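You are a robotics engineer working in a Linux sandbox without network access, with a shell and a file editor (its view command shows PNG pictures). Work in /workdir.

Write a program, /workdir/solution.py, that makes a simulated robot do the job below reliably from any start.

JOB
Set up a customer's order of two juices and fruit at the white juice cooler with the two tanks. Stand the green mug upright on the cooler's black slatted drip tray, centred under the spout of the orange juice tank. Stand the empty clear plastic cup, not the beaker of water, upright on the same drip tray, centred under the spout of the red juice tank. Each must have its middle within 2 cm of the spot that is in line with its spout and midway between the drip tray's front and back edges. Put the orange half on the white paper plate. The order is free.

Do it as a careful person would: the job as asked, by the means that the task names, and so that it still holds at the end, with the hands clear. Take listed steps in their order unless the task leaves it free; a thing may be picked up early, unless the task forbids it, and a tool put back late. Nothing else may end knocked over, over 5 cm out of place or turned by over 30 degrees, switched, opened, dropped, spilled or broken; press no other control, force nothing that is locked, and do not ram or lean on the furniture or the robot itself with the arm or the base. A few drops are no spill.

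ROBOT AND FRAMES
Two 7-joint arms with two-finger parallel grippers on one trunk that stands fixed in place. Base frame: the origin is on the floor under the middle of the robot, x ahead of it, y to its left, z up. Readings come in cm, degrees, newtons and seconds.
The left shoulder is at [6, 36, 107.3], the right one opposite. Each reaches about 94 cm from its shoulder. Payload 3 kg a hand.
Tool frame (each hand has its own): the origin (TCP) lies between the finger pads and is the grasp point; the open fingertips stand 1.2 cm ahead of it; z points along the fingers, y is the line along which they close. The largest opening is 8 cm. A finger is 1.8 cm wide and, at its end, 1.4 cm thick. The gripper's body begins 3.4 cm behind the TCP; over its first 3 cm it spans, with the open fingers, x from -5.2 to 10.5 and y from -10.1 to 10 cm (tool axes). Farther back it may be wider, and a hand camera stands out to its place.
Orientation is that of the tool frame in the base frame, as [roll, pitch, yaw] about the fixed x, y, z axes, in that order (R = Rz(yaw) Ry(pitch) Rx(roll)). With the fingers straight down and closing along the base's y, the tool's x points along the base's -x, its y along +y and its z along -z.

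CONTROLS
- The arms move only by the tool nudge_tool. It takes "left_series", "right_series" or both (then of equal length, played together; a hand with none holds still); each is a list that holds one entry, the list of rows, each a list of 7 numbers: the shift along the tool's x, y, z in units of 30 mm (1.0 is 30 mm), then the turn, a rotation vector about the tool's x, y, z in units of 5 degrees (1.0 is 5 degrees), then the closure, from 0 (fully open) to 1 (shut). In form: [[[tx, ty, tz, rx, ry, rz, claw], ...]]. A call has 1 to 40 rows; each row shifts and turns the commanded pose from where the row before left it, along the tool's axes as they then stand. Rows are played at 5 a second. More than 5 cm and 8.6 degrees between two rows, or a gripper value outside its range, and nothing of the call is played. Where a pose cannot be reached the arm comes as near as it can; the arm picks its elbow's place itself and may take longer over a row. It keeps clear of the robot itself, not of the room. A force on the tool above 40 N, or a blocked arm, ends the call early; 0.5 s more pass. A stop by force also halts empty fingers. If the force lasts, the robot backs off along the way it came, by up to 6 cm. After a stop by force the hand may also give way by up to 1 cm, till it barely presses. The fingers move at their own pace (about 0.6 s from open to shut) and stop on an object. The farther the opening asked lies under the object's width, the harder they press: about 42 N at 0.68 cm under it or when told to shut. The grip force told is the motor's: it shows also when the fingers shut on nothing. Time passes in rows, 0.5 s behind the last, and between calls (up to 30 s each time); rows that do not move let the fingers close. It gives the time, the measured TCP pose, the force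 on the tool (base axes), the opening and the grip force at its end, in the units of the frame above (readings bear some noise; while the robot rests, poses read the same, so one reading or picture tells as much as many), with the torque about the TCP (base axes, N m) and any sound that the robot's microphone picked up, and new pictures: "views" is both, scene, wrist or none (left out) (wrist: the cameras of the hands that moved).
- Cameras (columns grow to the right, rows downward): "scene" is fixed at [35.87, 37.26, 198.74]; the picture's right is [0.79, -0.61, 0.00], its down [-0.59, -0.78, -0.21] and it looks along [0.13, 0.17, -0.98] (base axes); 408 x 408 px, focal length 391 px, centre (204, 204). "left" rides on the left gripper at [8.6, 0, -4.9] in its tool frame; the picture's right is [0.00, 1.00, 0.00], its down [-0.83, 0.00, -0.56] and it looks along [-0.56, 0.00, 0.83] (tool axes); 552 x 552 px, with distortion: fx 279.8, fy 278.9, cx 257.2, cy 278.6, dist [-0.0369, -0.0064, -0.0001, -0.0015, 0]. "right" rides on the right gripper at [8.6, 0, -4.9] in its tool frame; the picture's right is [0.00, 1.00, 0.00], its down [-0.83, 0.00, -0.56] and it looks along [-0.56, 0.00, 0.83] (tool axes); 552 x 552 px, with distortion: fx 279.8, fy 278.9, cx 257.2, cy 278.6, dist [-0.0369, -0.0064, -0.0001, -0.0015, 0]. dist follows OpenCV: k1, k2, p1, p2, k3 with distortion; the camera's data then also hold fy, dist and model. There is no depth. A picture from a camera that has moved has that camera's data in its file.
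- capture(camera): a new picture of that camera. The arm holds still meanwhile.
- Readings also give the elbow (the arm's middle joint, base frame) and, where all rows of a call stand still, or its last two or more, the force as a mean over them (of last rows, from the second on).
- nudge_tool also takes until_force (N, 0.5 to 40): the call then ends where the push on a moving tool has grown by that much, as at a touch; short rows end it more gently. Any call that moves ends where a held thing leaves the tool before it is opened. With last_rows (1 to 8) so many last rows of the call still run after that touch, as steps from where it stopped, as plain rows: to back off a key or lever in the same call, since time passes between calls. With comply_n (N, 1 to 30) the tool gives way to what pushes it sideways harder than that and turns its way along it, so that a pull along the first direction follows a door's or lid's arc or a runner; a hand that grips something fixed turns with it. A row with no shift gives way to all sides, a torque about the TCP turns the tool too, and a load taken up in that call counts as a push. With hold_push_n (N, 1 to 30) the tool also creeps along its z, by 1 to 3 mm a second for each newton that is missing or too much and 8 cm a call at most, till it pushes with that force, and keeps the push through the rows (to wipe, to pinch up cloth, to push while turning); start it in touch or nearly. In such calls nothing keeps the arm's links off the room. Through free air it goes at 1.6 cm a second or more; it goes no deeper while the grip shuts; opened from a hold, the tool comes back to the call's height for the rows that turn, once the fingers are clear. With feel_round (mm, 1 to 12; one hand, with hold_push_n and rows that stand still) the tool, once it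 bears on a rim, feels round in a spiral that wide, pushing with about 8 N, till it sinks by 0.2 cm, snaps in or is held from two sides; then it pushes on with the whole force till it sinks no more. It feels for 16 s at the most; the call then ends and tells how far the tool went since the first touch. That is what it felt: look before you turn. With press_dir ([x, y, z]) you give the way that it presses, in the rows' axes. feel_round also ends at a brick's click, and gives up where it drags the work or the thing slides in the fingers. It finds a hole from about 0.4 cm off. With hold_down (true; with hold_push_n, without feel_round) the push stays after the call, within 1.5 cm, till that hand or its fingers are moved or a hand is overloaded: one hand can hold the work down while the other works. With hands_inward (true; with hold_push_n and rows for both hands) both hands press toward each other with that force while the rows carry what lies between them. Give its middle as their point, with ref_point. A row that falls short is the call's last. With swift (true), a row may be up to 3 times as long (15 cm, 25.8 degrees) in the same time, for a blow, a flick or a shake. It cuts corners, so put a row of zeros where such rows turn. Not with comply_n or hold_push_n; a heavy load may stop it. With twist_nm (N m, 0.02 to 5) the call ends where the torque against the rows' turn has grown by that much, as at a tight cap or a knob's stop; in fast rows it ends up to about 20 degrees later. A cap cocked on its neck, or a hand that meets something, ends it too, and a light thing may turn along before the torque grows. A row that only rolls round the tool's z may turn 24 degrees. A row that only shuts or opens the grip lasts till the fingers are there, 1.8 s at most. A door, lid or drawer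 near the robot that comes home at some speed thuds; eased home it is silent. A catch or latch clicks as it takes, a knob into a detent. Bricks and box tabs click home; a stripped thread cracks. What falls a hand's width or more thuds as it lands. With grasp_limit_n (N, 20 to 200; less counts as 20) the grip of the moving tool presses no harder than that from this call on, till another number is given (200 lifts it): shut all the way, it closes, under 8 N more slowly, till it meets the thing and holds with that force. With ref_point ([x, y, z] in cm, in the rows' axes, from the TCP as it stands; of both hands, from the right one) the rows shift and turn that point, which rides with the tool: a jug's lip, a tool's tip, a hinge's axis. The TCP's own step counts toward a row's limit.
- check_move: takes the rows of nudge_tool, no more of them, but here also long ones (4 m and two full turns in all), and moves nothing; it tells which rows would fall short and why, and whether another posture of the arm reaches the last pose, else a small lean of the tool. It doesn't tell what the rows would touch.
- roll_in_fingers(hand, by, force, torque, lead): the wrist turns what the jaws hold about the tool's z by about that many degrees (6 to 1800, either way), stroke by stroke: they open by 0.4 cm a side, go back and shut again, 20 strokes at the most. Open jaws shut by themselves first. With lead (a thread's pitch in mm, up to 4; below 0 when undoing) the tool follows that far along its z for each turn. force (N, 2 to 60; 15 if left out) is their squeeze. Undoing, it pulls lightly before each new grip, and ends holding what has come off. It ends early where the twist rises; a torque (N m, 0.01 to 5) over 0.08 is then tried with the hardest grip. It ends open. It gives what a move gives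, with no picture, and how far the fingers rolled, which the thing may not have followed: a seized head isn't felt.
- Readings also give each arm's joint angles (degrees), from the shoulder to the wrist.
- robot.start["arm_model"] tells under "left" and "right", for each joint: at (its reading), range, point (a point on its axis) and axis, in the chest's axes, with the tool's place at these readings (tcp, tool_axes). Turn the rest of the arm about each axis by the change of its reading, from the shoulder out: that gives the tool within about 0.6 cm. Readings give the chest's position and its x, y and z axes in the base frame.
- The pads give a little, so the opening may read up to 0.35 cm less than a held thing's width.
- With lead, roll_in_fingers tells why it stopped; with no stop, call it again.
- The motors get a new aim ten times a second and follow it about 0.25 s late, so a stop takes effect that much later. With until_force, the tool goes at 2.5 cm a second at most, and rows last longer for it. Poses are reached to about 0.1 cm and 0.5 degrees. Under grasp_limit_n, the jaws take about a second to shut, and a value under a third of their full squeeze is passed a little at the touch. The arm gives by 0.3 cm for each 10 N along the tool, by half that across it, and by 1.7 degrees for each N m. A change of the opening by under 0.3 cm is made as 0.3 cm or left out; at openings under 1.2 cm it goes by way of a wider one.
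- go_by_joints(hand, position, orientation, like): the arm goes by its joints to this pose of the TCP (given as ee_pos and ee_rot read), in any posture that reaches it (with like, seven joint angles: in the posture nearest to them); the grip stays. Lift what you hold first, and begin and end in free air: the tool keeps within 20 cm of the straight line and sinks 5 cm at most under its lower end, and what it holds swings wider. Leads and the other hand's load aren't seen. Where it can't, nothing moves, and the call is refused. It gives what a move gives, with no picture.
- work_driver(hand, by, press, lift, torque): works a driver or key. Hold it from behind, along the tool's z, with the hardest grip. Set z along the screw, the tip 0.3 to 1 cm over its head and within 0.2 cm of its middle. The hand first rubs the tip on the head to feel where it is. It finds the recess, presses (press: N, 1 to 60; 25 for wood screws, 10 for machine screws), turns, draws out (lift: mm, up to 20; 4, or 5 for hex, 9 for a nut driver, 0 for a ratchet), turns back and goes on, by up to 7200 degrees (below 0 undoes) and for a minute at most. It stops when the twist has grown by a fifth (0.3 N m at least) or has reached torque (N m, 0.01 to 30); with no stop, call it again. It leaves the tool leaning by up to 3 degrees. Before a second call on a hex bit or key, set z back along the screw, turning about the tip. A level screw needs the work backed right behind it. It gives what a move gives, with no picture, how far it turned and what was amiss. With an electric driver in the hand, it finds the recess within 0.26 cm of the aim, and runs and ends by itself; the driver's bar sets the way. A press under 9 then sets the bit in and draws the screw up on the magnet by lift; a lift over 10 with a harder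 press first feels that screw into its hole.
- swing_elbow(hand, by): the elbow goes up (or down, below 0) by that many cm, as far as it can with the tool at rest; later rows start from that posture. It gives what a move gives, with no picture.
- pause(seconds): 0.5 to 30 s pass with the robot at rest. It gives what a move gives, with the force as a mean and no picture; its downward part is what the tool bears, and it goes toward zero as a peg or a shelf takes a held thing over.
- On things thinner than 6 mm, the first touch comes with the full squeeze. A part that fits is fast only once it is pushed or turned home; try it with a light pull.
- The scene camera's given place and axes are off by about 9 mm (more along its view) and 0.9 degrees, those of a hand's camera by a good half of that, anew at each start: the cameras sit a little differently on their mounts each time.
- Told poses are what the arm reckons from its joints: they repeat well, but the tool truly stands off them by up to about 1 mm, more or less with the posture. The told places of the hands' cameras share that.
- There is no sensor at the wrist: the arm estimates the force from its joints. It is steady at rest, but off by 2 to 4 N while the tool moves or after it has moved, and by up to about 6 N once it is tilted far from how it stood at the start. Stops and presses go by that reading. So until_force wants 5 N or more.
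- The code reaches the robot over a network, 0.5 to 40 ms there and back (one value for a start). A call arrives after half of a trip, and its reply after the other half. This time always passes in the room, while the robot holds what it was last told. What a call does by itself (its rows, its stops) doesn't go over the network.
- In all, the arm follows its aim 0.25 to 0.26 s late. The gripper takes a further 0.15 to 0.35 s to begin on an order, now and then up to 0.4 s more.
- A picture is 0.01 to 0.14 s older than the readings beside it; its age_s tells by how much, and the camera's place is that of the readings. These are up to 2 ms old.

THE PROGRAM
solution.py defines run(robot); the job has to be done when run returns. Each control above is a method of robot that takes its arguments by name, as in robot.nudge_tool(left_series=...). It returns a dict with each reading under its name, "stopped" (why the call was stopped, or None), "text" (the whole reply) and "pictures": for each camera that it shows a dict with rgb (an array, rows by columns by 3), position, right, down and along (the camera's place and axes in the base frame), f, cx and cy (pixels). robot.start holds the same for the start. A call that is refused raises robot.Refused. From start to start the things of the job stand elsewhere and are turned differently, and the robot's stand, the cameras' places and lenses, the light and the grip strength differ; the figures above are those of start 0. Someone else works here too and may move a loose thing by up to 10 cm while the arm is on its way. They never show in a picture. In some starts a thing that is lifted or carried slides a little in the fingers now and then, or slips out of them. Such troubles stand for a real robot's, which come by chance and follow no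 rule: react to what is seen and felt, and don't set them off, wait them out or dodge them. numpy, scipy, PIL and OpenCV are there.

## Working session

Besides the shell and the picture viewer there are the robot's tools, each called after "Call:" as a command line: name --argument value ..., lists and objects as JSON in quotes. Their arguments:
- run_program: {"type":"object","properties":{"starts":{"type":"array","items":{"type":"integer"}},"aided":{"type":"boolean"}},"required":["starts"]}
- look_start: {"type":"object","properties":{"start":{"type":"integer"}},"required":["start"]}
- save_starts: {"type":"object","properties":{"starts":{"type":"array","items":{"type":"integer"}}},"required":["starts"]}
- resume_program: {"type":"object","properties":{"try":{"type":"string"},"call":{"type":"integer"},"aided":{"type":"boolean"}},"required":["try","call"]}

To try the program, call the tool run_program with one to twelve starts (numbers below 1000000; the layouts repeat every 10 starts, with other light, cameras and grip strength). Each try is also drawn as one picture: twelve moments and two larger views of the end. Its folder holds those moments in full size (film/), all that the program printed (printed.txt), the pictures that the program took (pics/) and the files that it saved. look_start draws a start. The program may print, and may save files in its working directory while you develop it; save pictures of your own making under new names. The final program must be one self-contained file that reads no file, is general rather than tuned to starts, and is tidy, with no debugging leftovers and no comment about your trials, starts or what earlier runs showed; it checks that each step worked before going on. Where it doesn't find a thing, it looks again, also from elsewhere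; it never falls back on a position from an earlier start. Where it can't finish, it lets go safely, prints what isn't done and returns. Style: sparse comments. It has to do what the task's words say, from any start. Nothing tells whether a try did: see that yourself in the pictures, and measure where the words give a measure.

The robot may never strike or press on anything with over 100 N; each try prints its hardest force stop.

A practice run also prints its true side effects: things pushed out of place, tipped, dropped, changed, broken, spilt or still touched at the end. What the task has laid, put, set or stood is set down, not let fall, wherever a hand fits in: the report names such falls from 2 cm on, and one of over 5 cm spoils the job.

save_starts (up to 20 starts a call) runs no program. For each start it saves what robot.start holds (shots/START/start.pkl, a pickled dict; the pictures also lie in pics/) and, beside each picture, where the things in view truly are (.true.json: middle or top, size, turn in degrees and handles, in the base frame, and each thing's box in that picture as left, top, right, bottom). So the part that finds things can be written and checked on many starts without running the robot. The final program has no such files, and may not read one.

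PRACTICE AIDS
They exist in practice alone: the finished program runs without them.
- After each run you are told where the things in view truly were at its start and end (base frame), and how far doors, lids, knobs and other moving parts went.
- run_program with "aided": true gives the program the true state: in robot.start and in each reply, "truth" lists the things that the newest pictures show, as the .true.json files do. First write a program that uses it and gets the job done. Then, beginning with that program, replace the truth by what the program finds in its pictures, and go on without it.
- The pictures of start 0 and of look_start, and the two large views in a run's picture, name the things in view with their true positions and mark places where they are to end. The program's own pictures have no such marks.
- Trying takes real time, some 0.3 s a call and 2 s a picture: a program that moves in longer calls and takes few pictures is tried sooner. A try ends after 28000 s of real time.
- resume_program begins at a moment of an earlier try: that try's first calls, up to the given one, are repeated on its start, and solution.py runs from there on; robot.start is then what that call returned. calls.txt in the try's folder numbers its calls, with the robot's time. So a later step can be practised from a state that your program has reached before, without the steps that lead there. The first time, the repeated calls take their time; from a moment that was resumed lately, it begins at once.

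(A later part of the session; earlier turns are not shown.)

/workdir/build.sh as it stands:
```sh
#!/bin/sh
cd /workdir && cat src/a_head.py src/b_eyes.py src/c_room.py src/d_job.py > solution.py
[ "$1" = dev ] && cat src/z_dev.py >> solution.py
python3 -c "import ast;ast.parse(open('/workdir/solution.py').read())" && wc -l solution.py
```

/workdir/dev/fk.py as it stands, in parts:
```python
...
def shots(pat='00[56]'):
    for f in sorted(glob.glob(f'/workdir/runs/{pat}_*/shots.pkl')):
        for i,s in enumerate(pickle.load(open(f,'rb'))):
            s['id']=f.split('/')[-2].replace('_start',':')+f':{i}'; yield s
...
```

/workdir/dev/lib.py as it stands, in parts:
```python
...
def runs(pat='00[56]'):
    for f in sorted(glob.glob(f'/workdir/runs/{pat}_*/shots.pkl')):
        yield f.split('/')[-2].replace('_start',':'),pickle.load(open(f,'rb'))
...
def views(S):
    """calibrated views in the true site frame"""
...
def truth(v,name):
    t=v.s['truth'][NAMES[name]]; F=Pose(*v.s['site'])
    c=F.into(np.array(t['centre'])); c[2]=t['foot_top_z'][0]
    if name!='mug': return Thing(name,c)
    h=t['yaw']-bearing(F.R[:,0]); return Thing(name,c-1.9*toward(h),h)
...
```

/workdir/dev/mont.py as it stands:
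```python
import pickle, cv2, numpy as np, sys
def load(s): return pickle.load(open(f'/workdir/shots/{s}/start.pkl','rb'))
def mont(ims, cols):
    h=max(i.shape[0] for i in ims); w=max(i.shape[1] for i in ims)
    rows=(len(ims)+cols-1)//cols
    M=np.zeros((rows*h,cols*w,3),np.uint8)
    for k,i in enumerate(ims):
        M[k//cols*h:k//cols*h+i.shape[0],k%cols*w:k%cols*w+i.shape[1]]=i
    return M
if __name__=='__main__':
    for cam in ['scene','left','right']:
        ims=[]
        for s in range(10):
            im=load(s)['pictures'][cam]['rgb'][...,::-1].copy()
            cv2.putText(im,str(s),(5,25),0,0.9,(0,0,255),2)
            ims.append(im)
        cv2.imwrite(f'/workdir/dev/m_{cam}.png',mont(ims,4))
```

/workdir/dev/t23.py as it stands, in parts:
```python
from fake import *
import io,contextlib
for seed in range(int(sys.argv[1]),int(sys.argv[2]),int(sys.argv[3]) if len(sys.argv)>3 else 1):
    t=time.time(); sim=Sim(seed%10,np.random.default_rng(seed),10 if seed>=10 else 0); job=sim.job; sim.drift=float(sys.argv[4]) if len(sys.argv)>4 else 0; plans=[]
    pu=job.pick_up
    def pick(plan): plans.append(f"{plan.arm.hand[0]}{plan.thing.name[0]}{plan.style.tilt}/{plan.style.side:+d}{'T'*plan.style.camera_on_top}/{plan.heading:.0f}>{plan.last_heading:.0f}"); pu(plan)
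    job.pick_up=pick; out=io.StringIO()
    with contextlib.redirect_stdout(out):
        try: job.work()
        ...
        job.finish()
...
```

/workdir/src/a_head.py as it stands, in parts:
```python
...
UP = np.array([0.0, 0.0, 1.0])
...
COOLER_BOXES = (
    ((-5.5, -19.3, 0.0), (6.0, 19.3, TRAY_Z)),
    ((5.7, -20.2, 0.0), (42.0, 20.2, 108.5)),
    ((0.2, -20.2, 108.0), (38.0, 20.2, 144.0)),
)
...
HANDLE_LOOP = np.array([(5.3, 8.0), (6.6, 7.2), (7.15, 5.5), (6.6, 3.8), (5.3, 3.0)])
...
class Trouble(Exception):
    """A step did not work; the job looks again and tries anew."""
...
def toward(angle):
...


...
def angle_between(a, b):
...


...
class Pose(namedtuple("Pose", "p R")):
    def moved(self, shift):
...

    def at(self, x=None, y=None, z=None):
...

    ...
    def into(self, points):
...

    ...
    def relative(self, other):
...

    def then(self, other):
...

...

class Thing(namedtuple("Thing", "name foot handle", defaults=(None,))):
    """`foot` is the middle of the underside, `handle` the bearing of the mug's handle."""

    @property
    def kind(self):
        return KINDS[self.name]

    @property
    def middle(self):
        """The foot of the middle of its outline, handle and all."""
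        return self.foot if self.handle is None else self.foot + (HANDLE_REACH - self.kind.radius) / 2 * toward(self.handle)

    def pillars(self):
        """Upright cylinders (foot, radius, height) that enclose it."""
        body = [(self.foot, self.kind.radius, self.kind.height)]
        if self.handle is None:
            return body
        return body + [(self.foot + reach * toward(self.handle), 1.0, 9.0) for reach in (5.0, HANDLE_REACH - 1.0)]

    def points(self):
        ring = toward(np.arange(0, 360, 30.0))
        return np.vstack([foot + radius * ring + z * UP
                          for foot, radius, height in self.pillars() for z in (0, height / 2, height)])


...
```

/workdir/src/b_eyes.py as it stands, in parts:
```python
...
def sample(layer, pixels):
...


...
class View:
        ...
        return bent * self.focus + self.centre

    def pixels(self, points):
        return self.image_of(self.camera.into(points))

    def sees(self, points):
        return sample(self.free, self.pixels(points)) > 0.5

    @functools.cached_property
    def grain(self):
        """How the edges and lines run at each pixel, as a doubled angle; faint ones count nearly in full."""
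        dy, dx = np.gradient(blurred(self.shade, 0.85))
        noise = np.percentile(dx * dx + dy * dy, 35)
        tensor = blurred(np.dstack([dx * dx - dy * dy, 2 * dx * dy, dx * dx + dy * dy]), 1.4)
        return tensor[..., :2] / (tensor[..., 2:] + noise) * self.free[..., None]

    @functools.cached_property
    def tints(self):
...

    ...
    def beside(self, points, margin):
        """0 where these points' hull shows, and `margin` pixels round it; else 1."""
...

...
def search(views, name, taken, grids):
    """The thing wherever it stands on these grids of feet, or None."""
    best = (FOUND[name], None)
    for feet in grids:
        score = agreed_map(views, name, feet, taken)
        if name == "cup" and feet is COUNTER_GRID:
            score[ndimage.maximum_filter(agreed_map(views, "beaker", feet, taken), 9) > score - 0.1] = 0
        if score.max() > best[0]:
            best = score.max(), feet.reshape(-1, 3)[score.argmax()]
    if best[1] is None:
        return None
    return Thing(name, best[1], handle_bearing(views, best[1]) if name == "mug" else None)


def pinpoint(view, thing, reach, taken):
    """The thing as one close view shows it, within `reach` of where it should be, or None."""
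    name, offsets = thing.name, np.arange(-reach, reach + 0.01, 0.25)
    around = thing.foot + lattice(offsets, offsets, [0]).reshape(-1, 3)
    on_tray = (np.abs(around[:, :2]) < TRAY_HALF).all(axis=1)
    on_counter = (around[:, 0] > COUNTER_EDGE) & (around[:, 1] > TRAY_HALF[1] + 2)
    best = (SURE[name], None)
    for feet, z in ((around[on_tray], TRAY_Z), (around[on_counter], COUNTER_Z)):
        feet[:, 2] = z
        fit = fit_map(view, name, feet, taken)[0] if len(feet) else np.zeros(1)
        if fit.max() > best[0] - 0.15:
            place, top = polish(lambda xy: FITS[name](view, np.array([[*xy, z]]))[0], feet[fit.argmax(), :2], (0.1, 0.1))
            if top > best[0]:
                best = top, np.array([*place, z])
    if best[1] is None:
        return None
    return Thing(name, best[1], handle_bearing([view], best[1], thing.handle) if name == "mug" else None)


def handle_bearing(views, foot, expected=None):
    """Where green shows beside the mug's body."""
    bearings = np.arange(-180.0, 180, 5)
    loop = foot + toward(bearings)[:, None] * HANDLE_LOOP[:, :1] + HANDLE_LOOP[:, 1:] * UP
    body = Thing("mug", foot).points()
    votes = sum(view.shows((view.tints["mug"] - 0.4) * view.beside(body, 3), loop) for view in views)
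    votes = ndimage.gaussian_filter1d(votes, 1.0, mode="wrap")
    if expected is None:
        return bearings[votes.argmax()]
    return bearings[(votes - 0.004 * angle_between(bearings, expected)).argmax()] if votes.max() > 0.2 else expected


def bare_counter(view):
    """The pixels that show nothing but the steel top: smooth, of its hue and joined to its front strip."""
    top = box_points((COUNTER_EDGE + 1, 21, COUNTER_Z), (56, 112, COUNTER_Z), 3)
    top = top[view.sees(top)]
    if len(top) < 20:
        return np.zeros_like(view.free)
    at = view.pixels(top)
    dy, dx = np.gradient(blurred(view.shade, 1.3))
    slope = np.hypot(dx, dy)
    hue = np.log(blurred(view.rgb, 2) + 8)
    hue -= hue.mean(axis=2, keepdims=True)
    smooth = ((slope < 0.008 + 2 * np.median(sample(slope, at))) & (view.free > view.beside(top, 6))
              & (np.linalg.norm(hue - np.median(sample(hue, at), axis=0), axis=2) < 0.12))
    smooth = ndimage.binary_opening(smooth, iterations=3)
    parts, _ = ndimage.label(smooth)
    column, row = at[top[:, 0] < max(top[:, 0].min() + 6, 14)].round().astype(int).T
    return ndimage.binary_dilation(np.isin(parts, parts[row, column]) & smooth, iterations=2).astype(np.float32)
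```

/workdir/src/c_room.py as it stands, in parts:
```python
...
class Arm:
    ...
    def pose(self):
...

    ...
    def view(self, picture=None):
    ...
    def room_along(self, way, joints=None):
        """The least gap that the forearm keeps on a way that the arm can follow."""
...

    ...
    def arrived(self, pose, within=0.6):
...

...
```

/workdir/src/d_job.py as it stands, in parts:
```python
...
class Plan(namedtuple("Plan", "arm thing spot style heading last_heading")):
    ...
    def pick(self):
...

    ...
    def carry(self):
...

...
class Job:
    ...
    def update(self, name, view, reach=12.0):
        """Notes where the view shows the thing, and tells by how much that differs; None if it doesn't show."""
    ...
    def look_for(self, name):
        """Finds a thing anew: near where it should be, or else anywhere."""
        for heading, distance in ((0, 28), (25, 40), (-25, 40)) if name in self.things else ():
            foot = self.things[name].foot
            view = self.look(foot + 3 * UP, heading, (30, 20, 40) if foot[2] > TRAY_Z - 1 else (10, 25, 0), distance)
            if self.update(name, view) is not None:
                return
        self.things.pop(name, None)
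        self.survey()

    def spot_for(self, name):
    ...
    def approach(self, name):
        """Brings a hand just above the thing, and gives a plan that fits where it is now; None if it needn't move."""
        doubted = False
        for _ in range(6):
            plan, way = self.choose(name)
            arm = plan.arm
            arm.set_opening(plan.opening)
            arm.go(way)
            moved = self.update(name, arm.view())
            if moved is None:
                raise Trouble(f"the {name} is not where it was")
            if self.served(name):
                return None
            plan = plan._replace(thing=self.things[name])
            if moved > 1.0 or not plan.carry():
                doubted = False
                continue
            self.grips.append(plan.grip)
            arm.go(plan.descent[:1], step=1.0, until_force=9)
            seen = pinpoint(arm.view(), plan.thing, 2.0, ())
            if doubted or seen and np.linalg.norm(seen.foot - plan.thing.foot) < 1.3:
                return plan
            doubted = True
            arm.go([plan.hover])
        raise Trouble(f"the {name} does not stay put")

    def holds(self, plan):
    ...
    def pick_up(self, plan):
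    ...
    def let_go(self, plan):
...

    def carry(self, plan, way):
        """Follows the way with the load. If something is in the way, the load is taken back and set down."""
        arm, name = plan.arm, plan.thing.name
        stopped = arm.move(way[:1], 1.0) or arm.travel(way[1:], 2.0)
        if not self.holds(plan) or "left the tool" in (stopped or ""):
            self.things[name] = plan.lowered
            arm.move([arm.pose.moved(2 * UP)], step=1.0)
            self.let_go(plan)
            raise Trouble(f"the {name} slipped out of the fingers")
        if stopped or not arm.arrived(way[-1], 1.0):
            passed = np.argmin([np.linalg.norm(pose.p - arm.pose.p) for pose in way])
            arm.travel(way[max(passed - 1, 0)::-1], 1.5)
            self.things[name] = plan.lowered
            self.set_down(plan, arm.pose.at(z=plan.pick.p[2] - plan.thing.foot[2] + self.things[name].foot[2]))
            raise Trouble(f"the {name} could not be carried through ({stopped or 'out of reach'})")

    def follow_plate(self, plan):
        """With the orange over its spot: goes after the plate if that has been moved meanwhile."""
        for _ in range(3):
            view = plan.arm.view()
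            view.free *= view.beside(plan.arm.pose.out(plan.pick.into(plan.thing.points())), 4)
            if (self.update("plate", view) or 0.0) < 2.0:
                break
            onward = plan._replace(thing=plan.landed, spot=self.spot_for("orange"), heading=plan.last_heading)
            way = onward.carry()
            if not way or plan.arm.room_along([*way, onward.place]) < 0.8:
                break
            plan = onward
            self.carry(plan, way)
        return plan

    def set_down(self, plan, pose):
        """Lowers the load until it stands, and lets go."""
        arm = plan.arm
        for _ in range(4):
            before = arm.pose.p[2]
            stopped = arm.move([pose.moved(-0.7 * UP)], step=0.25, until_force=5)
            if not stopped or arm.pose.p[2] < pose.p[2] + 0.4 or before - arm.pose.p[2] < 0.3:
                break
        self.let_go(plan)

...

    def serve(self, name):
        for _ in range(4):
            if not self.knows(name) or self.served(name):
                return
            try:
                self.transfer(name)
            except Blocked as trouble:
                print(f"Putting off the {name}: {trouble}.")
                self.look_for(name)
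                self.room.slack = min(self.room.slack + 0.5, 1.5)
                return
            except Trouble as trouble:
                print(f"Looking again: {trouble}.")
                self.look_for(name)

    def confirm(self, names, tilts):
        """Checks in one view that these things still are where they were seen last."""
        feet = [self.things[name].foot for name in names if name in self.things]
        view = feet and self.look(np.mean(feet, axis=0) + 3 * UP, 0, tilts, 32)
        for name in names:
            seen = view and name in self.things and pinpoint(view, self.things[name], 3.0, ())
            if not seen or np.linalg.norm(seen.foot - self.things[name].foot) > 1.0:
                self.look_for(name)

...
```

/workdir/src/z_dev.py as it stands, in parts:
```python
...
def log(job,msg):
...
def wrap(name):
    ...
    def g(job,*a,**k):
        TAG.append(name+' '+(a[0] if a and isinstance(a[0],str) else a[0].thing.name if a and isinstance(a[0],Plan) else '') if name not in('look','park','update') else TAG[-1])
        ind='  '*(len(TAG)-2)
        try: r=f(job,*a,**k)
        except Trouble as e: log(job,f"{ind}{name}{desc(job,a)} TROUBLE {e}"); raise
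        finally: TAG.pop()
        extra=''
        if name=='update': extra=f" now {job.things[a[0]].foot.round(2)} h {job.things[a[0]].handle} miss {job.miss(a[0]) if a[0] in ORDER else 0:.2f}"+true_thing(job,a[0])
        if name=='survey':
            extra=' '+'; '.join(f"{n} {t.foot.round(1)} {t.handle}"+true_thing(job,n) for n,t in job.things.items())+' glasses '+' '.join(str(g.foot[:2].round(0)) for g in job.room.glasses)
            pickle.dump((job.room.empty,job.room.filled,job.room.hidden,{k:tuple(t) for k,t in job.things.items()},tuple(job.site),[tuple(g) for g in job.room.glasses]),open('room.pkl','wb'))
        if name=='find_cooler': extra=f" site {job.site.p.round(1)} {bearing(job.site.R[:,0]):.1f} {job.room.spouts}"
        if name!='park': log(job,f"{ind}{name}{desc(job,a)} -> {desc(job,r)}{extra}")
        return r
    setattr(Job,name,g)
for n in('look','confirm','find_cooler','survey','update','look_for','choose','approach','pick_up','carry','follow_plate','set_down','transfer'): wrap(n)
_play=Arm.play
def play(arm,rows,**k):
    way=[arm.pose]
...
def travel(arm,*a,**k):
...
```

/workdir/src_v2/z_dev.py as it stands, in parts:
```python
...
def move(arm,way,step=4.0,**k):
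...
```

View /workdir/dev/v.png

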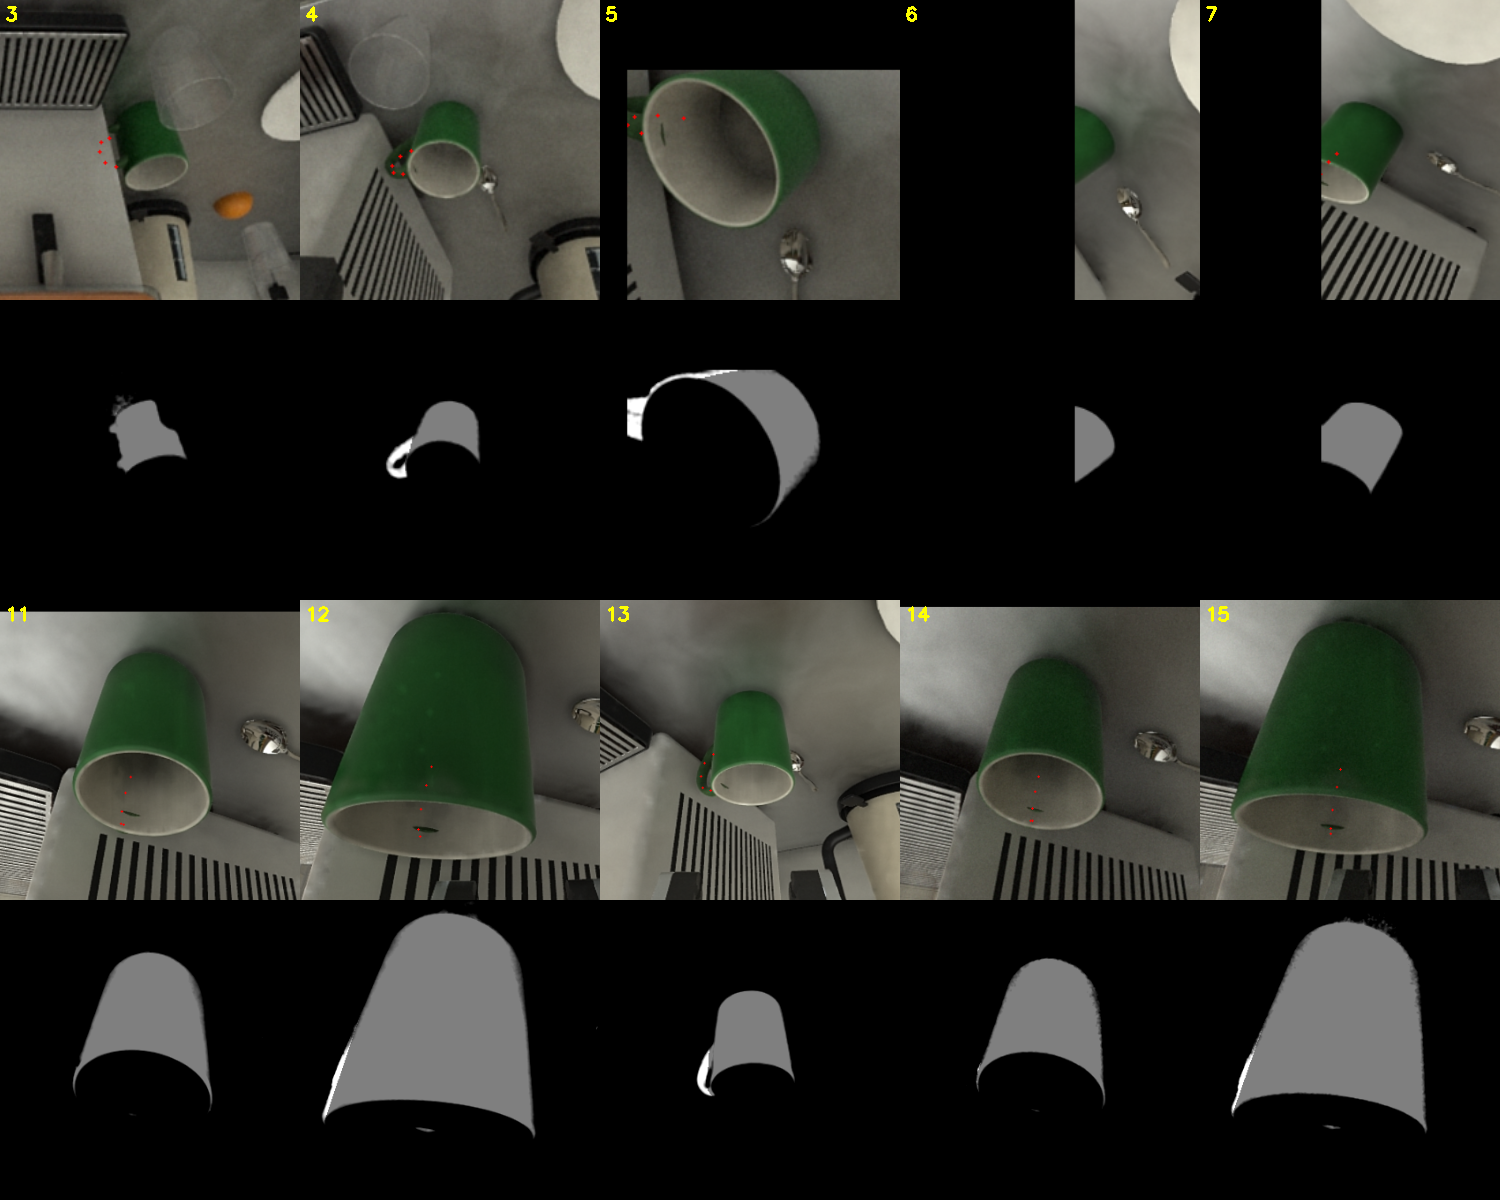

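```bash
cd /workdir && grep -B7 -A3 "slipped" runs/014_start57/log.txt | cut -c1-260 | head -24; echo; awk '/pick_up\(<\w+ mug/{f=1} f' runs/010_start56/log.txt | cut -c1-200 | head -16; python3 - <<'E'
import glob,re
rows=[]
for f in sorted(glob.glob('/workdir/runs/0*/log.txt')):
    L=open(f).read().splitlines()
    for i,l in enumerate(L):
        m=re.search(r'set_down\(<\w+ (\w+) .*P\[\s*(\S+)\s+(\S+)\s+([\d.]+)\s*\]',l)
        if m and 'rows' in L[i-2]:
            z=float(re.search(r'-> \[.*?([\d.]+)\s*\]',L[i-2])[1]); rows.append((m[1],round(z-float(m[4]),1),f.split('/')[-2]))
for n in('cup','mug','orange'):
    r=sorted(x[1:] for x in rows if x[0]==n); print(n,len(r),[x[0] for x in r],r[-3:])
E
```

```text
[184/523]       left 3 rows -> [26.3 61.7 81.4] w 6.25 F [-2.4, -0.5, 1.2]  
[185/523]   pick_up(<left orange [26.3 61.8 80. ] h None (0, 0, False) -30.0->-30.0>) -> None
[185/527]       left 4 rows -> [26.2 61.8 84.8] w 6.25 F [-1.2, -0.4, 1.0]  
[187/531]       left 15 rows -> [22.5 65.9 84.9] w 5.08 F [-0.3, 0.2, 2.2] stopped in row 4 (left hand): the held thing left the tool; the commanded pose is now the measured one 
[188/533]       left 2 rows -> [22.5 65.9 86.9] w 2.35 F [-1.8, 0.2, 0.8]  
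[189/537]       left 3 rows -> [22.5 65.9 86.9] w 8.01 F [-1.9, 0.4, 0.8]  
[191/541]       left 5 rows -> [22.5 65.9 91.3] w 8.01 F [-1.4, 0.3, 1.3]  
[192/541]   carry(<left orange [26.3 61.8 80. ] h None (0, 0, False) -30.0->-30.0>, [17]) TROUBLE the orange slipped out of the fingers
[192/541] transfer(orange) TROUBLE the orange slipped out of the fingers
[192/546]       left 6 rows -> [ 16.5  65.9 103.2] w 8.01 F [-0.4, -0.2, 0.3]  
[194/547]   look([22.5 65.9 83. ], 0, (10, 25, 0), 28) -> view16
[194/547]   update(orange, view16) -> 3.75 now [25.21 63.31 80.  ] h None miss 21.81 TRUE [25.33 63.1  80.  ] h None tilt 0

[121/328]   pick_up(<left mug [11.6 53.3 80. ] h -90.0 (30, 1, False) 30.0->30.0>) -> None
[121/332]       left 4 rows -> [ 9.8 56.3 91.2] w 0.62 F [-2.9, 0.0, -4.1]  
[122/355]       left 34 rows -> [-1.8 13.9 95.5] w 0.59 F [-1.4, 0.9, -3.1]  
[129/355]   carry(<left mug [11.6 53.3 80. ] h -90.0 (30, 1, False) 30.0->30.0>, [34]) -> None
[129/366]       left 17 rows -> [-1.8 13.9 92.6] w 0.59 F [-0.9, 2.2, -1.7] stopped in row 14 (left hand): touch 
[133/370]       left 5 rows -> [-1.8 13.9 92.6] w 0.59 F [-2.0, 1.8, -3.4] stopped in row 3 (left hand): touch 
[134/374]       left 3 rows -> [-1.8 13.9 92.6] w 3.61 F [-1.8, 1.1, 0.0]  
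[135/377]       left 5 rows -> [-1.8 13.9 97.1] w 3.61 F [-2.0, 1.2, -1.9]  
[137/377]   set_down(<left mug [11.6 53.3 80. ] h -90.0 (30, 1, False) 30.0->30.0>, P[-1.7 13.9 92.1]) -> None
[137/379]   update(mug, view18, 5.00) -> 0.98 now [ 0.84 11.39 84.2 ] h -95.0 miss 1.67 TRUE [ 0.59 11.71 84.2 ] h -90 tilt 0
[137/379] transfer(mug) -> None
[137/394]       left 30 rows -> [-25.2  94.8 118.1] w 3.61 F [-0.8, -0.6, 0.5]  
[144/397]       UNWIND left [-14.4, -32.6, -29.3, 129.8, -15.4, 79.5, -16.7] -> [-47.2, -26.8, -3.2, 129.7, -1.5, 77.1, -29.6] 
[146/397]     choose(mug) -> (<right mug [ 0.8 11.4 84.2] h -95.0 (30, 1, False) 15.0->15.0>, (P[-14.8 -13.9 108.8], P[-5.9 13.2 99.6]))
[146/399]       right 3 rows -> [-23.7 -41.  118. ] w 3.59 F [1.2, 0.1, -2.4]  
[147/406]       right 16 rows -> [-5.9 13.2 99.6] w 3.59 F [-0.2, 0.3, -3.0]  
cup 30 [-0.1, -0.1, -0.1, 0.0, 0.0, 0.0, 0.0, 0.0, 0.0, 0.0, 0.0, 0.0, 0.0, 0.0, 0.0, 0.0, 0.0, 0.0, 0.0, 0.1, 0.1, 0.1, 0.1, 0.1, 0.1, 0.2, 0.2, 0.2, 4.5, 7.6] [(0.2, '010_start59'), (4.5, '010_start56'), (7.6, '010_start57')]
mug 31 [0.1, 0.1, 0.1, 0.1, 0.1, 0.1, 0.1, 0.1, 0.1, 0.1, 0.2, 0.2, 0.2, 0.2, 0.2, 0.2, 0.2, 0.2, 0.2, 0.2, 0.3, 0.4, 0.5, 0.5, 0.5, 0.5, 0.7, 0.7, 1.4, 1.7, 2.4] [(1.4, '009_start47'), (1.7, '009_start48'), (2.4, '014_start64')]
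orange 26 [-0.3, -0.2, -0.2, -0.1, -0.1, -0.1, -0.1, -0.1, -0.1, -0.1, -0.1, -0.1, -0.1, -0.1, -0.1, -0.1, -0.1, 0.0, 0.0, 0.0, 0.0, 0.0, 0.1, 0.5, 0.5, 3.2] [(0.5, '010_start44'), (0.5, '010_start59'), (3.2, '009_start48')]
```

```bash
cd /workdir && for r in 009_start47:mug 009_start48:mug 009_start48:orange 010_start56:cup; do d=${r%:*}; n=${r#*:}; echo "== $r"; grep -B8 -A1 "set_down(<[a-z]* $n" runs/$d/log.txt | cut -c1-170 | head -11; done
```

```text
== 009_start47:mug
[242/746]   pick_up(<left mug [-3.9 45.  80. ] h -90.0 (30, 1, False) 15.0->15.0>) -> None
[242/751]       left 4 rows -> [-4.8 48.4 91. ] w 0.58 F [-0.2, 1.0, -2.1]  
[243/783]       left 32 rows -> [-0.8 14.4 95. ] w 0.58 F [-0.1, 2.0, -1.8]  
[252/783]   carry(<left mug [-3.9 45.  80. ] h -90.0 (30, 1, False) 15.0->15.0>, [32]) -> None
[252/791]       left 15 rows -> [-0.9 14.3 93.5] w 0.58 F [-1.1, 1.6, -2.6] stopped in row 9 (left hand): touch 
[254/794]       left 9 rows -> [-0.9 14.3 93.5] w 0.58 F [-0.7, 1.2, -2.8] stopped in row 3 (left hand): touch 
[255/798]       left 3 rows -> [-0.9 14.3 93.5] w 3.57 F [-0.5, 1.3, -0.4]  
[257/801]       left 5 rows -> [-0.9 14.3 98. ] w 3.57 F [2.0, 0.3, 1.2]  
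[258/801]   set_down(<left mug [-3.9 45.  80. ] h -90.0 (30, 1, False) 15.0->15.0>, P[-0.9 14.3 92.1]) -> None
[258/802]   update(mug, view24, 5.00) -> 0.86 now [ 0.81 11.19 84.2 ] h -85.0 miss 1.46 TRUE [ 0.54 11.5  84.2 ] h -82 tilt 0
== 009_start48:mug
[106/304]   pick_up(<left mug [11.7 38.1 80. ] h -90.0 (30, 1, False) 15.0->15.0>) -> None
[106/310]       left 3 rows -> [10.8 41.5 90.8] w 0.54 F [0.1, -0.2, -2.3]  
[108/330]       left 22 rows -> [-1.  14.5 95.1] w 0.58 F [-0.8, 0.4, -2.1]  
[112/330]   carry(<left mug [11.7 38.1 80. ] h -90.0 (30, 1, False) 15.0->15.0>, [22]) -> None
[112/339]       left 15 rows -> [-1.  14.6 93.8] w 0.54 F [0.3, 0.1, -2.6] stopped in row 7 (left hand): touch 
[114/344]       left 10 rows -> [-1.  14.5 93.8] w 0.54 F [-0.1, -0.4, -2.6] stopped in row 3 (left hand): touch 
[116/348]       left 3 rows -> [-1.  14.5 93.8] w 3.57 F [-0.5, -0.9, 0.0]  
[117/352]       left 5 rows -> [-1.  14.5 98.2] w 3.57 F [0.9, -0.8, -1.6]  
[119/352]   set_down(<left mug [11.7 38.1 80. ] h -90.0 (30, 1, False) 15.0->15.0>, P[-0.9 14.5 92.1]) -> None
[119/354]   update(mug, view13, 5.00) -> 1.33 now [ 1.   11.95 84.2 ] h -90.0 miss 2.08 TRUE [ 0.91 12.2  84.2 ] h -86 tilt 0
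--
== 009_start48:orange
[142/421]       left 10 rows -> [-2.1 53.5 81.4] w 7.96 F [0.1, 0.8, 1.4]  
[144/426]       left 3 rows -> [-2.1 53.5 81.4] w 6.22 F [0.5, 1.1, 1.4]  
[146/426]   pick_up(<left orange [-2.  53.4 80. ] h None (0, 0, False) 0.0->0.0>) -> None
[146/430]       left 4 rows -> [-2.  53.4 84.5] w 5.85 F [0.4, 1.4, -0.2] stopped in row 4 (left hand): the held thing left the tool; the commanded pose is now the measur
[147/433]       left 1 rows -> [-2.  53.5 84.5] w 2.86 F [-1.0, 1.2, 0.2]  
[149/436]       left 16 rows -> [-1.9 53.4 84.6] w 0.0 F [-1.9, 1.8, 4.7] stopped in row 2 (left hand): touch 
[150/439]       left 3 rows -> [-1.9 53.5 84.6] w 0.0 F [-2.0, 0.5, 2.8] stopped in row 1 (left hand): the force on the tool passed its limit at 40 N (the readings are fr
[150/443]       left 5 rows -> [-2.  53.4 89. ] w 7.99 F [-1.8, 1.2, -1.1]  
[152/443]     set_down(<left orange [-2.  53.4 80. ] h None (0, 0, False) 0.0->0.0>, P[-2.  53.4 81.4]) -> None
[152/443]   carry(<left orange [-2.  53.4 80. ] h None (0, 0, False) 0.0->0.0>, [16]) TROUBLE the orange could not be carried through (stopped in row 4 (left hand): the h
--
== 010_start56:cup
[72/181]   pick_up(<right cup [ 8.5 28.7 80. ] h None (30, -1, False) -75.0->-15.0>) -> None
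[72/186]       right 4 rows -> [ 5.3 27.7 91.4] w 0.48 F [0.5, -1.2, -2.0]  
[73/212]       right 37 rows -> [ -0.7 -13.   95.8] w 0.48 F [-0.4, -0.7, -2.1]  
[81/212]   carry(<right cup [ 8.5 28.7 80. ] h None (30, -1, False) -75.0->-15.0>, [37]) -> None
[81/226]       right 18 rows -> [ -0.8 -13.1  92.2] w 0.48 F [-0.2, 0.7, -0.8] stopped in row 17 (right hand): touch 
[85/230]       right 3 rows -> [ -0.8 -13.1  92.2] w 3.59 F [-0.2, 0.7, -1.1]  
[86/236]       right 5 rows -> [ -0.8 -13.1  96.7] w 3.59 F [-1.3, 0.9, -1.0]  
[89/236]       POSTURE off 65 gap 12.2 q [ 37.  -6. -50. 153. -42.   1.  44.] pred [-18.  -5.  16. 156.  11.  -1.   3.]
[89/236]   set_down(<right cup [ 8.5 28.7 80. ] h None (30, -1, False) -75.0->-15.0>, P[ -0.9 -13.1  92.2]) -> None
[89/237]   update(cup, view12, 5.00) -> 0.19 now [ 4.00e-02 -9.76e+00  8.42e+01] h None miss 0.19 TRUE [  0.23 -10.    84.2 ] h None tilt 0
```

```bash
cd /workdir/dev && cat > t40.py <<'E'
from lib import *
B=np.arange(-180.0,180,5)
def hidden(view,points):
    sights=points+np.linspace(0.05,1,30)[:,None,None,None]*(view.camera.p-points)
    return np.any([((sights>low)&(sights<high)).all(axis=-1).any(axis=0) for low,high in COOLER_BOXES],axis=0)
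def votes(view,foot,lat,bias,margin=3):
    loop=np.concatenate([foot+toward(B)[:,None]*HANDLE_LOOP[:,:1]+HANDLE_LOOP[:,1:]*UP+l*toward(B+90)[:,None] for l in lat],axis=1)
    lay=(view.tints['mug']-bias)*view.beside(Thing('mug',foot).points(),margin)*view.free
    return (sample(lay,view.pixels(loop))*~hidden(view,loop)).mean(axis=-1)
out=[]
for name,S in runs('0[01][0-9]'):
    try: V=views(S)
    except Exception as e: continue
    if 'mug' not in V[-1].s['truth']: continue
    k=[i for i,v in enumerate(V) if v.tag.startswith('survey')]
    if not k: continue
    k=[i for j,i in enumerate(k) if i==k[0]+j]
    after=V[k[-1]+1].s['things'].get('mug') if k[-1]+1<len(V) else None
    F=V[k[-1]].s['site']
    if after:
        sv=[]
        for v in V[:k[-1]+1]:
            if v.cam=='scene': continue
            v.camera=Pose(*F).relative(Pose(*v.s['site']).then(v.camera)); sv.append(v)
        t=truth(V[k[-1]],'mug')
        out.append((name,'survey',-1,t.handle,after[2],{(l,b):np.array([votes(v,after[1],l,b) for v in sv]) for l in((0,),(-.45,0,.45)) for b in(.4,.25)}))
    for i,v in enumerate(V[:-1]):
        if i>k[-1] and ('mug' in v.tag or 'confirm' in v.tag) and 'mug' in v.s['things']:
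            t=truth(v,'mug')
            if t.foot[2]<79 or not v.sees(t.points()).mean()>.5: continue
            p=pinpoint(v,t,1.5,())
            if p: out.append((name,v.tag,i,t.handle,None,{(l,b):votes(v,p.foot,l,b)[None] for l in((0,),(-.45,0,.45)) for b in(.4,.25)}))
    print(name,end=' ',flush=True)
pickle.dump(out,open('handle.pkl','wb'))
E
OMP_NUM_THREADS=1 timeout 570 python3 t40.py
```

```text
Traceback (most recent call last):
  File "/workdir/dev/t40.py", line 18, in <module>
    after=V[k[-1]+1].s['things'].get('mug') if k[-1]+1<len(V) else None
          ~~~~~~~~~~~~^^^^^^^^^^
KeyError: 'things'
```

```bash
cd /workdir/dev && sed -i "s/    if 'mug' not in V\[-1\].s\['truth'\]: continue/    if 'mug' not in V[-1].s['truth'] or 'things' not in S[-1]: continue/" t40.py && OMP_NUM_THREADS=1 timeout 570 python3 t40.py && cat > t41.py <<'E'
from lib import *
B=np.arange(-180.0,180,5)
out=pickle.load(open('handle.pkl','rb'))
for key in out[0][5]:
    print(key)
    for kind in('survey','close'):
        R=[]
        for name,tag,i,h,est,vs in out:
            if (tag=='survey' and i==-1)!=(kind=='survey'): continue
            v=ndimage.gaussian_filter1d(vs[key].sum(0),1.0,mode='wrap'); R.append((v.max(),angle_between(B[v.argmax()],h),v[np.argmin(angle_between(B,h))],name,i,est and angle_between(est,h)))
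        m,e,t=np.array([r[:3] for r in R]).T
        print(' ',kind,len(R),'wrong(>25):',sorted(np.round(m[e>25],2).tolist())[-8:],(e>25).sum(),'right pct',np.percentile(m[e<=25],[0,10,25,50]).round(2),'err90',np.percentile(e[m>.15],[50,90,100]).round(0),'at truth min',np.sort(t)[:5])
        if kind=='survey': print('   old errs',sorted(round(r[5]) for r in R)[-5:],[r[3] for r in R if r[1]>25])
E
python3 t41.py
```

```text
007:41 009:40 009:42 009:43 009:44 009:45 009:46 009:47 009:48 009:49 009:51 010:44 010:47 010:48 010:50 010:52 010:53 010:55 010:56 010:57 010:59 014:57 014:60 014:62 014:64 014:67 014:77 ((0,), 0.4)
  survey 27 wrong(>25): [] 0 right pct [0.11 0.32 0.47 0.9 ] err90 [0. 5. 5.] at truth min [0.11 0.16 0.26 0.28 0.35]
   old errs [5, 5, 5, 5, 85] []
  close 127 wrong(>25): [0.01, 0.01, 0.08, 0.12, 0.19, 0.19] 6 right pct [0.   0.09 0.22 0.36] err90 [ 2.  6. 35.] at truth min [-0.05 -0.03 -0.02 -0.   -0.  ]
((0,), 0.25)
  survey 27 wrong(>25): [] 0 right pct [0.29 0.53 0.87 1.29] err90 [0. 5. 5.] at truth min [0.29 0.35 0.48 0.56 0.58]
   old errs [5, 5, 5, 5, 85] []
  close 127 wrong(>25): [0.0, 0.02, 0.03, 0.03, 0.06, 0.18] 6 right pct [0.   0.15 0.31 0.51] err90 [  2.   7. 112.] at truth min [-0.01 -0.   -0.    0.    0.  ]
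((-0.45, 0, 0.45), 0.4)
  survey 27 wrong(>25): [] 0 right pct [0.08 0.22 0.39 0.76] err90 [0. 5. 5.] at truth min [0.08 0.1  0.2  0.21 0.24]
   old errs [5, 5, 5, 5, 85] []
  close 127 wrong(>25): [0.0, 0.07, 0.09, 0.19] 4 right pct [0.   0.07 0.18 0.31] err90 [ 1.  5. 30.] at truth min [-0.01 -0.01 -0.   -0.   -0.  ]
((-0.45, 0, 0.45), 0.25)
  survey 27 wrong(>25): [] 0 right pct [0.26 0.43 0.78 1.17] err90 [0. 5. 5.] at truth min [0.26 0.29 0.4  0.45 0.5 ]
   old errs [5, 5, 5, 5, 85] []
  close 127 wrong(>25): [0.0, 0.0, 0.02, 0.06, 0.1] 5 right pct [0.   0.13 0.27 0.46] err90 [ 1.  6. 25.] at truth min [-0. -0. -0.  0.  0.]
```

```bash
cd /workdir && rm -rf src_v3 && cp -r src src_v3 && python3 - <<'E'
import re
def sub(f,a,b):
    s=open(f).read(); assert s.count(a)==1,(f,a,s.count(a)); open(f,'w').write(s.replace(a,b))
A,B,D='src/a_head.py','src/b_eyes.py','src/d_job.py'
sub(A,'''class Thing(namedtuple("Thing", "name foot handle", defaults=(None,))):
    """`foot` is the middle of the underside, `handle` the bearing of the mug's handle."""''',
'''class Thing(namedtuple("Thing", "name foot handle guessed", defaults=(None, False))):
    """`foot` is the middle of the underside, `handle` the bearing of the mug's handle, `guessed` if that hasn't shown."""''')
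sub(B,'''    return Thing(name, best[1], handle_bearing(views, best[1]) if name == "mug" else None)
''','''    return mug_at(views, best[1]) if name == "mug" else Thing(name, best[1])
''')
sub(B,'''    return Thing(name, best[1], handle_bearing([view], best[1], thing.handle) if name == "mug" else None)
''','''    return mug_at([view], best[1], thing) if name == "mug" else Thing(name, best[1])
''')
s=open(B).read(); i=s.index('def handle_bearing'); j=s.index('def bare_counter')
s=s[:i]+'''def mug_at(views, foot, known=None):
    """The mug with its handle where green shows beside its body; where none does, as it was known."""
    bearings = np.arange(-180.0, 180, 5)
    loop = foot + toward(bearings)[:, None] * HANDLE_LOOP[:, :1] + HANDLE_LOOP[:, 1:] * UP
    loop = np.hstack([loop + aside * toward(bearings + 90)[:, None] for aside in (-0.45, 0, 0.45)])
    body, votes = Thing("mug", foot).points(), 0.0
    for view in views:
        green = sample((view.tints["mug"] - 0.25) * view.beside(body, 3) * view.free, view.pixels(loop))
        votes = votes + (green * ~view.behind_cooler(loop)).mean(axis=1)
    votes = ndimage.gaussian_filter1d(votes, 1.0, mode="wrap")
    if votes.max() > 0.2 or not known:
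        return Thing("mug", foot, bearings[votes.argmax()], votes.max() <= 0.2)
    off = angle_between(bearings, known.handle)
    if np.linalg.norm(foot - known.foot) < 2 and votes[off < 15].max() > -0.08:
        return known._replace(foot=foot)
    return Thing("mug", foot, bearings[(votes - 0.002 * off).argmax()], True)


'''+s[j:]
open(B,'w').write(s)
sub(B,'''    @functools.cached_property
    def grain(self):''','''    def behind_cooler(self, points):
        sights = np.linspace(self.camera.p, points, 30)[:-2]
        return np.any([((sights > low) & (sights < high)).all(axis=-1) for low, high in COOLER_BOXES], axis=(0, 1))

    @functools.cached_property
    def grain(self):''')
sub(D,'''            if self.update(name, view) is not None:
                return
''','''            if self.update(name, view) is not None and not self.things[name].guessed:
                return
''')
sub(D,'''                raise Trouble(f"the {name} is not where it was")
''','''                raise Trouble(f"the {name} is not where it was")
            if self.things[name].guessed:
                raise Trouble("the mug's handle does not show")
''')
s=open(D).read(); i=s.index('    def carry(self, plan, way):'); j=s.index('    def serve(self')
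s=s[:i]+'''    def carry(self, plan, way):
        arm, name = plan.arm, plan.thing.name
        stopped = arm.move(way[:1], 1.0) or arm.travel(way[1:], 2.0, until_force=10)
        if not self.holds(plan) or "left the tool" in (stopped or ""):
            self.things[name] = plan.lowered
            arm.move([arm.pose.moved(2 * UP)], step=1.0)
            self.let_go(plan)
            raise Trouble(f"the {name} slipped out of the fingers")
        if stopped or not arm.arrived(way[-1], 1.0):
            self.take_back(plan, way)
            raise Trouble(f"the {name} could not be carried through ({stopped or 'out of reach'})")

    def take_back(self, plan, way):
        """Takes the load back along the way it came and sets it down."""
        arm = plan.arm
        passed = np.argmin([np.linalg.norm(pose.p - arm.pose.p) for pose in way])
        arm.travel(way[max(passed - 1, 0)::-1], 1.5)
        thing = self.things[plan.thing.name] = plan.lowered
        self.lower(arm, arm.pose.at(z=plan.pick.p[2] - plan.thing.foot[2] + thing.foot[2]))
        self.let_go(plan)

    def follow_plate(self, plan, way):
        """With the orange over its spot: goes after the plate if that has been moved meanwhile."""
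        for _ in range(3):
            view = plan.arm.view()
            view.free *= view.beside(plan.arm.pose.out(plan.pick.into(plan.thing.points())), 4)
            if (self.update("plate", view) or 0.0) < 2.0:
                break
            onward = plan._replace(thing=plan.landed, spot=self.spot_for("orange"), heading=plan.last_heading)
            further = onward.carry()
            if not further or plan.arm.room_along([*further, onward.place]) < 0.8:
                break
            plan, way = onward, further
            self.carry(plan, way)
        return plan, way

    @staticmethod
    def lower(arm, pose):
        """Lowers the load until it bears on something, and tells how far above the pose that is."""
        for _ in range(4):
            before = arm.pose.p[2]
            stopped = arm.move([pose.moved(-0.7 * UP)], step=0.25, until_force=5)
            if not stopped or arm.pose.p[2] < pose.p[2] + 0.4 or before - arm.pose.p[2] < 0.3:
                break
        return arm.pose.p[2] - pose.p[2]

    def transfer(self, name):
        plan = self.approach(name)
        if not plan:
            return
        way = plan.carry()
        self.pick_up(plan)
        self.carry(plan, way)
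        if name == "orange":
            plan, way = self.follow_plate(plan, way)
        if self.lower(plan.arm, plan.place) > 2.0:
            self.take_back(plan, way)
            raise Trouble(f"the {name} met something above its spot")
        self.let_go(plan)
        self.things[name] = plan.landed
        if self.update(name, plan.arm.view(), 5.0) is None:
            raise Trouble(f"the {name} does not show where it was put")

'''+s[j:]
open(D,'w').write(s)
sub(D,'''    def serve(self, name):
''','''    def serve(self, name):
        if any(thing.guessed for thing in self.things.values()):
            self.look_for("mug")
''')
sub(D,'''            if not seen or np.linalg.norm(seen.foot - self.things[name].foot) > 1.0:''','''            if not seen or seen.guessed or np.linalg.norm(seen.foot - self.things[name].foot) > 1.0:''')
Z='src/z_dev.py'
sub(Z,"'follow_plate','set_down','transfer')","'follow_plate','take_back','let_go','transfer')")
sub(Z,'''h {job.things[a[0]].handle} miss''','''h {job.things[a[0]].handle}{'?'*int(job.things[a[0]].guessed)} miss''')
sub(Z,'''_play=Arm.play
''','''_lower=Job.lower
def lower(arm,pose):
    r=_lower(arm,pose); log(arm.job,f"  lower -> {r:.2f}"); return r
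Job.lower=staticmethod(lower)
_play=Arm.play
''')
E
./build.sh dev && cd dev && cat > t42.py <<'E'
from lib import *
S=pickle.load(open('/workdir/runs/014_start64/shots.pkl','rb')); V=views(S)
for i in (11,12,13,14,15):
    v=V[i]; t=truth(v,'mug')
    print(i,[pinpoint(v,t._replace(handle=h),2,())[2:] for h in (-90.,-175.,0.,90.)])
E
python3 t42.py; OMP_NUM_THREADS=1 timeout 500 python3 t23.py 0 10 2>&1 | cut -c1-200
```

```text
1511 solution.py
11 [(-90.0, False), (np.float64(-115.0), True), (np.float64(-30.0), True), (np.float64(100.0), True)]
12 [(-90.0, False), (-175.0, False), (np.float64(-30.0), True), (np.float64(95.0), True)]
13 [(np.float64(-80.0), np.False_), (np.float64(-80.0), np.False_), (np.float64(-80.0), np.False_), (np.float64(-80.0), np.False_)]
14 [(-90.0, False), (np.float64(-115.0), True), (np.float64(-35.0), True), (np.float64(90.0), True)]
15 [(-90.0, False), (np.float64(-130.0), True), (np.float64(-30.0), True), (np.float64(90.0), True)]
0 lc30/+1/0>15 lm30/+1/15>30 lo0/+0/8>0 calls 55 worst 6.0 rows 390 unw 1 6s 
1 rc38/-1/-30>-30 rm30/+1/30>30 lo25/+0T/8>0 calls 59 worst 7.7 rows 481 unw 4 9s 
2 lc30/+1/15>15 lm30/+1/15>30 lo18/+0/0>0 calls 54 worst 6.5 rows 390 unw 2 5s 
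3 rc30/+1/15>15 lm30/+1/0>15 lo25/+0T/-8>-8 calls 61 worst 8.1 rows 495 unw 4 6s 
4 rc30/-1/-60>-15 lm38/-1/-75>-45 lo25/+0T/-30>-30 calls 66 worst 2.8 rows 484 unw 4 9s 
5 rc30/+1/15>15 lm30/+1/15>30 lo46/+0T/-30>-22 calls 61 worst 5.2 rows 473 unw 3 6s 
6 rc38/-1/-60>-30 lm30/+1/15>30 lo18/+0/0>0 calls 61 worst 4.4 rows 458 unw 3 8s 
7 rc38/+1/30>30 lm30/+1/15>30 lo0/+0/22>22 calls 64 worst 6.8 rows 441 unw 8 11s  far unwind far unwind far unwind far unwind far unwind far unwind
8 rc30/-1/0>-15 lm30/+1/15>15 lo0/+0/0>0 calls 59 worst 5.5 rows 439 unw 4 7s 
9 rc30/+1/-15>15 lm30/+1/30>30 lo25/+0T/30>0 calls 59 worst 6.0 rows 464 unw 5 6s 
```

```bash
cd /workdir && cut -c1-210 runs/014_start67/log.txt | sed -n '18,30p;78,104p'
```

```text
[27/72]       left 7 rows -> [ -2.9  83.4 117.2] w 8.0 F [0.6, -0.4, -0.9]  
[29/75]       left 5 rows -> [  4.9  68.  116.6] w 8.0 F [0.2, 0.4, -0.6]  
[31/77]   look((14, 68, 80.00), 0, (0, 15, 30), 45) -> view6
[31/82]       left 4 rows -> [ 20.2  66.5 116.4] w 8.0 F [-0.9, 0.5, -0.4]  
[33/83]   look((28, 62, 80.00), -30, (0, 15, 30), 45) -> view7
[33/98] survey((view7, view7, view7)) -> None plate [11.3 78.6 80. ] None TRUE [11.61 78.58 80.  ] h None tilt 0; orange [26.9 61.  80. ] None TRUE [27.07 60.76 80.  ] h None tilt 0; mug [-4.3 45.4 80. ] -90.0 
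[33/147]       left 10 rows -> [ -4.2  94.1 117.7] w 8.0 F [0.3, -1.3, 0.0]  
[56/151]       left 4 rows -> [-13.7 105.  118.1] w 8.0 F [-2.0, 1.0, -0.1]  
[58/152]     choose(cup) -> (<right cup [-0.7 25.4 80. ] h None (38, 1, False) 30.0->30.0>, (P[ -9.5  -1.8 108.5], P[-4.1 27.3 99. ]))
[58/156]       right 3 rows -> [-15.  -30.9 118. ] w 3.57 F [-1.3, 0.3, 0.6]  
[60/163]       right 12 rows -> [ -6.7  12.7 103.8] w 3.57 F [-1.3, -1.5, -1.0]  
[63/167]       right 4 rows -> [-4.1 27.4 99. ] w 3.57 F [-1.1, -0.6, -1.2]  
[64/169]     update(cup, view8) -> 0.39 now [-0.97 25.11 80.  ] h None miss 35.50 TRUE [-0.7  25.28 80.  ] h None tilt 0
[123/362]       check left_ 18 rows: left hand would fall short: row 1 (row 1: the arm would meet the other arm; short by 5.0 cm and 0.0 degrees; another posture of the arm reaches the la
[123/363]       check left_ 18 rows: left hand would fall short: row 1 (row 1: the arm would meet the other arm; short by 5.0 cm and 0.0 degrees; another posture of the arm reaches the la
[123/364]       check left_ 18 rows: left hand would fall short: row 1 (row 1: the arm would meet the other arm; short by 5.0 cm and 0.0 degrees; another posture of the arm reaches the la
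[123/364]       check left_ 18 rows: left hand would fall short: row 1 (row 1: the arm would meet the other arm; short by 5.0 cm and 0.0 degrees; another posture of the arm reaches the la
[123/365]       check left_ 18 rows: left hand would fall short: row 1 (row 1: the arm would meet the other arm; short by 5.0 cm and 0.0 degrees; another posture of the arm reaches the la
[123/365]       check left_ 18 rows: left hand would fall short: row 1 (row 1: the arm would meet the other arm; short by 5.0 cm and 0.0 degrees; another posture of the arm reaches the la
[123/366]       check left_ 18 rows: left hand would fall short: row 1 (row 1: the arm would meet the other arm; short by 5.0 cm and 0.0 degrees; another posture of the arm reaches the la
[123/367]       check left_ 18 rows: left hand would fall short: row 1 (row 1: the arm would meet the other arm; short by 5.0 cm and 0.0 degrees; another posture of the arm reaches the la
[123/372]       check left_ 18 rows: left hand would fall short: row 1 (row 1: the arm would meet the other arm; short by 5.0 cm and 0.0 degrees; another posture of the arm reaches the la
[123/373]       check left_ 18 rows: left hand would fall short: row 1 (row 1: the arm would meet the other arm; short by 5.0 cm and 0.0 degrees; another posture of the arm reaches the la
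[123/374]       check left_ 18 rows: left hand would fall short: row 1 (row 1: the arm would meet the other arm; short by 5.0 cm and 0.0 degrees; another posture of the arm reaches the la
[123/375]       check left_ 18 rows: left hand would fall short: row 1 (row 1: the arm would meet the other arm; short by 5.0 cm and 0.0 degrees; another posture of the arm reaches the la
[123/375]       check left_ 18 rows: left hand would fall short: row 1 (row 1: the arm would meet the other arm; short by 5.0 cm and 0.0 degrees; another posture of the arm reaches the la
[123/376]       check left_ 18 rows: left hand would fall short: row 1 (row 1: the arm would meet the other arm; short by 5.0 cm and 0.0 degrees; another posture of the arm reaches the la
[123/377]       check left_ 18 rows: left hand would fall short: row 1 (row 1: the arm would meet the other arm; short by 5.0 cm and 0.0 degrees; another posture of the arm reaches the la
[123/377]       check left_ 18 rows: left hand would fall short: row 1 (row 1: the arm would meet the other arm; short by 5.0 cm and 0.0 degrees; another posture of the arm reaches the la
[123/378]       check left_ 18 rows: left hand would fall short: row 1 (row 1: the arm would meet the other arm; short by 5.0 cm and 0.0 degrees; another posture of the arm reaches the la
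[123/379]       check left_ 18 rows: left hand would fall short: row 1 (row 1: the arm would meet the other arm; short by 5.0 cm and 0.0 degrees; another posture of the arm reaches the la
[123/384]       check left_ 18 rows: left hand would fall short: row 1 (row 1: the arm would meet the other arm; short by 5.0 cm and 0.0 degrees; another posture of the arm reaches the la
[123/384]       check left_ 18 rows: left hand would fall short: row 1 (row 1: the arm would meet the other arm; short by 5.0 cm and 0.0 degrees; another posture of the arm reaches the la
[123/385]       check left_ 18 rows: left hand would fall short: row 1 (row 1: the arm would meet the other arm; short by 5.0 cm and 0.0 degrees; another posture of the arm reaches the la
[123/386]       check left_ 18 rows: left hand would fall short: row 1 (row 1: the arm would meet the other arm; short by 5.0 cm and 0.0 degrees; another posture of the arm reaches the la
[123/386]       check left_ 18 rows: left hand would fall short: row 1 (row 1: the arm would meet the other arm; short by 5.0 cm and 0.0 degrees; another posture of the arm reaches the la
[123/387]       check left_ 18 rows: left hand would fall short: row 1 (row 1: the arm would meet the other arm; short by 5.0 cm and 0.0 degrees; another posture of the arm reaches the la
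[123/388]       check left_ 18 rows: left hand would fall short: row 1 (row 1: the arm would meet the other arm; short by 5.0 cm and 0.0 degrees; another posture of the arm reaches the la
[123/388]       check left_ 18 rows: left hand would fall short: row 1 (row 1: the arm would meet the other arm; short by 5.0 cm and 0.0 degrees; another posture of the arm reaches the la
[123/389]       check left_ 18 rows: left hand would fall short: row 1 (row 1: the arm would meet the other arm; short by 5.0 cm and 0.0 degrees; another posture of the arm reaches the la
```

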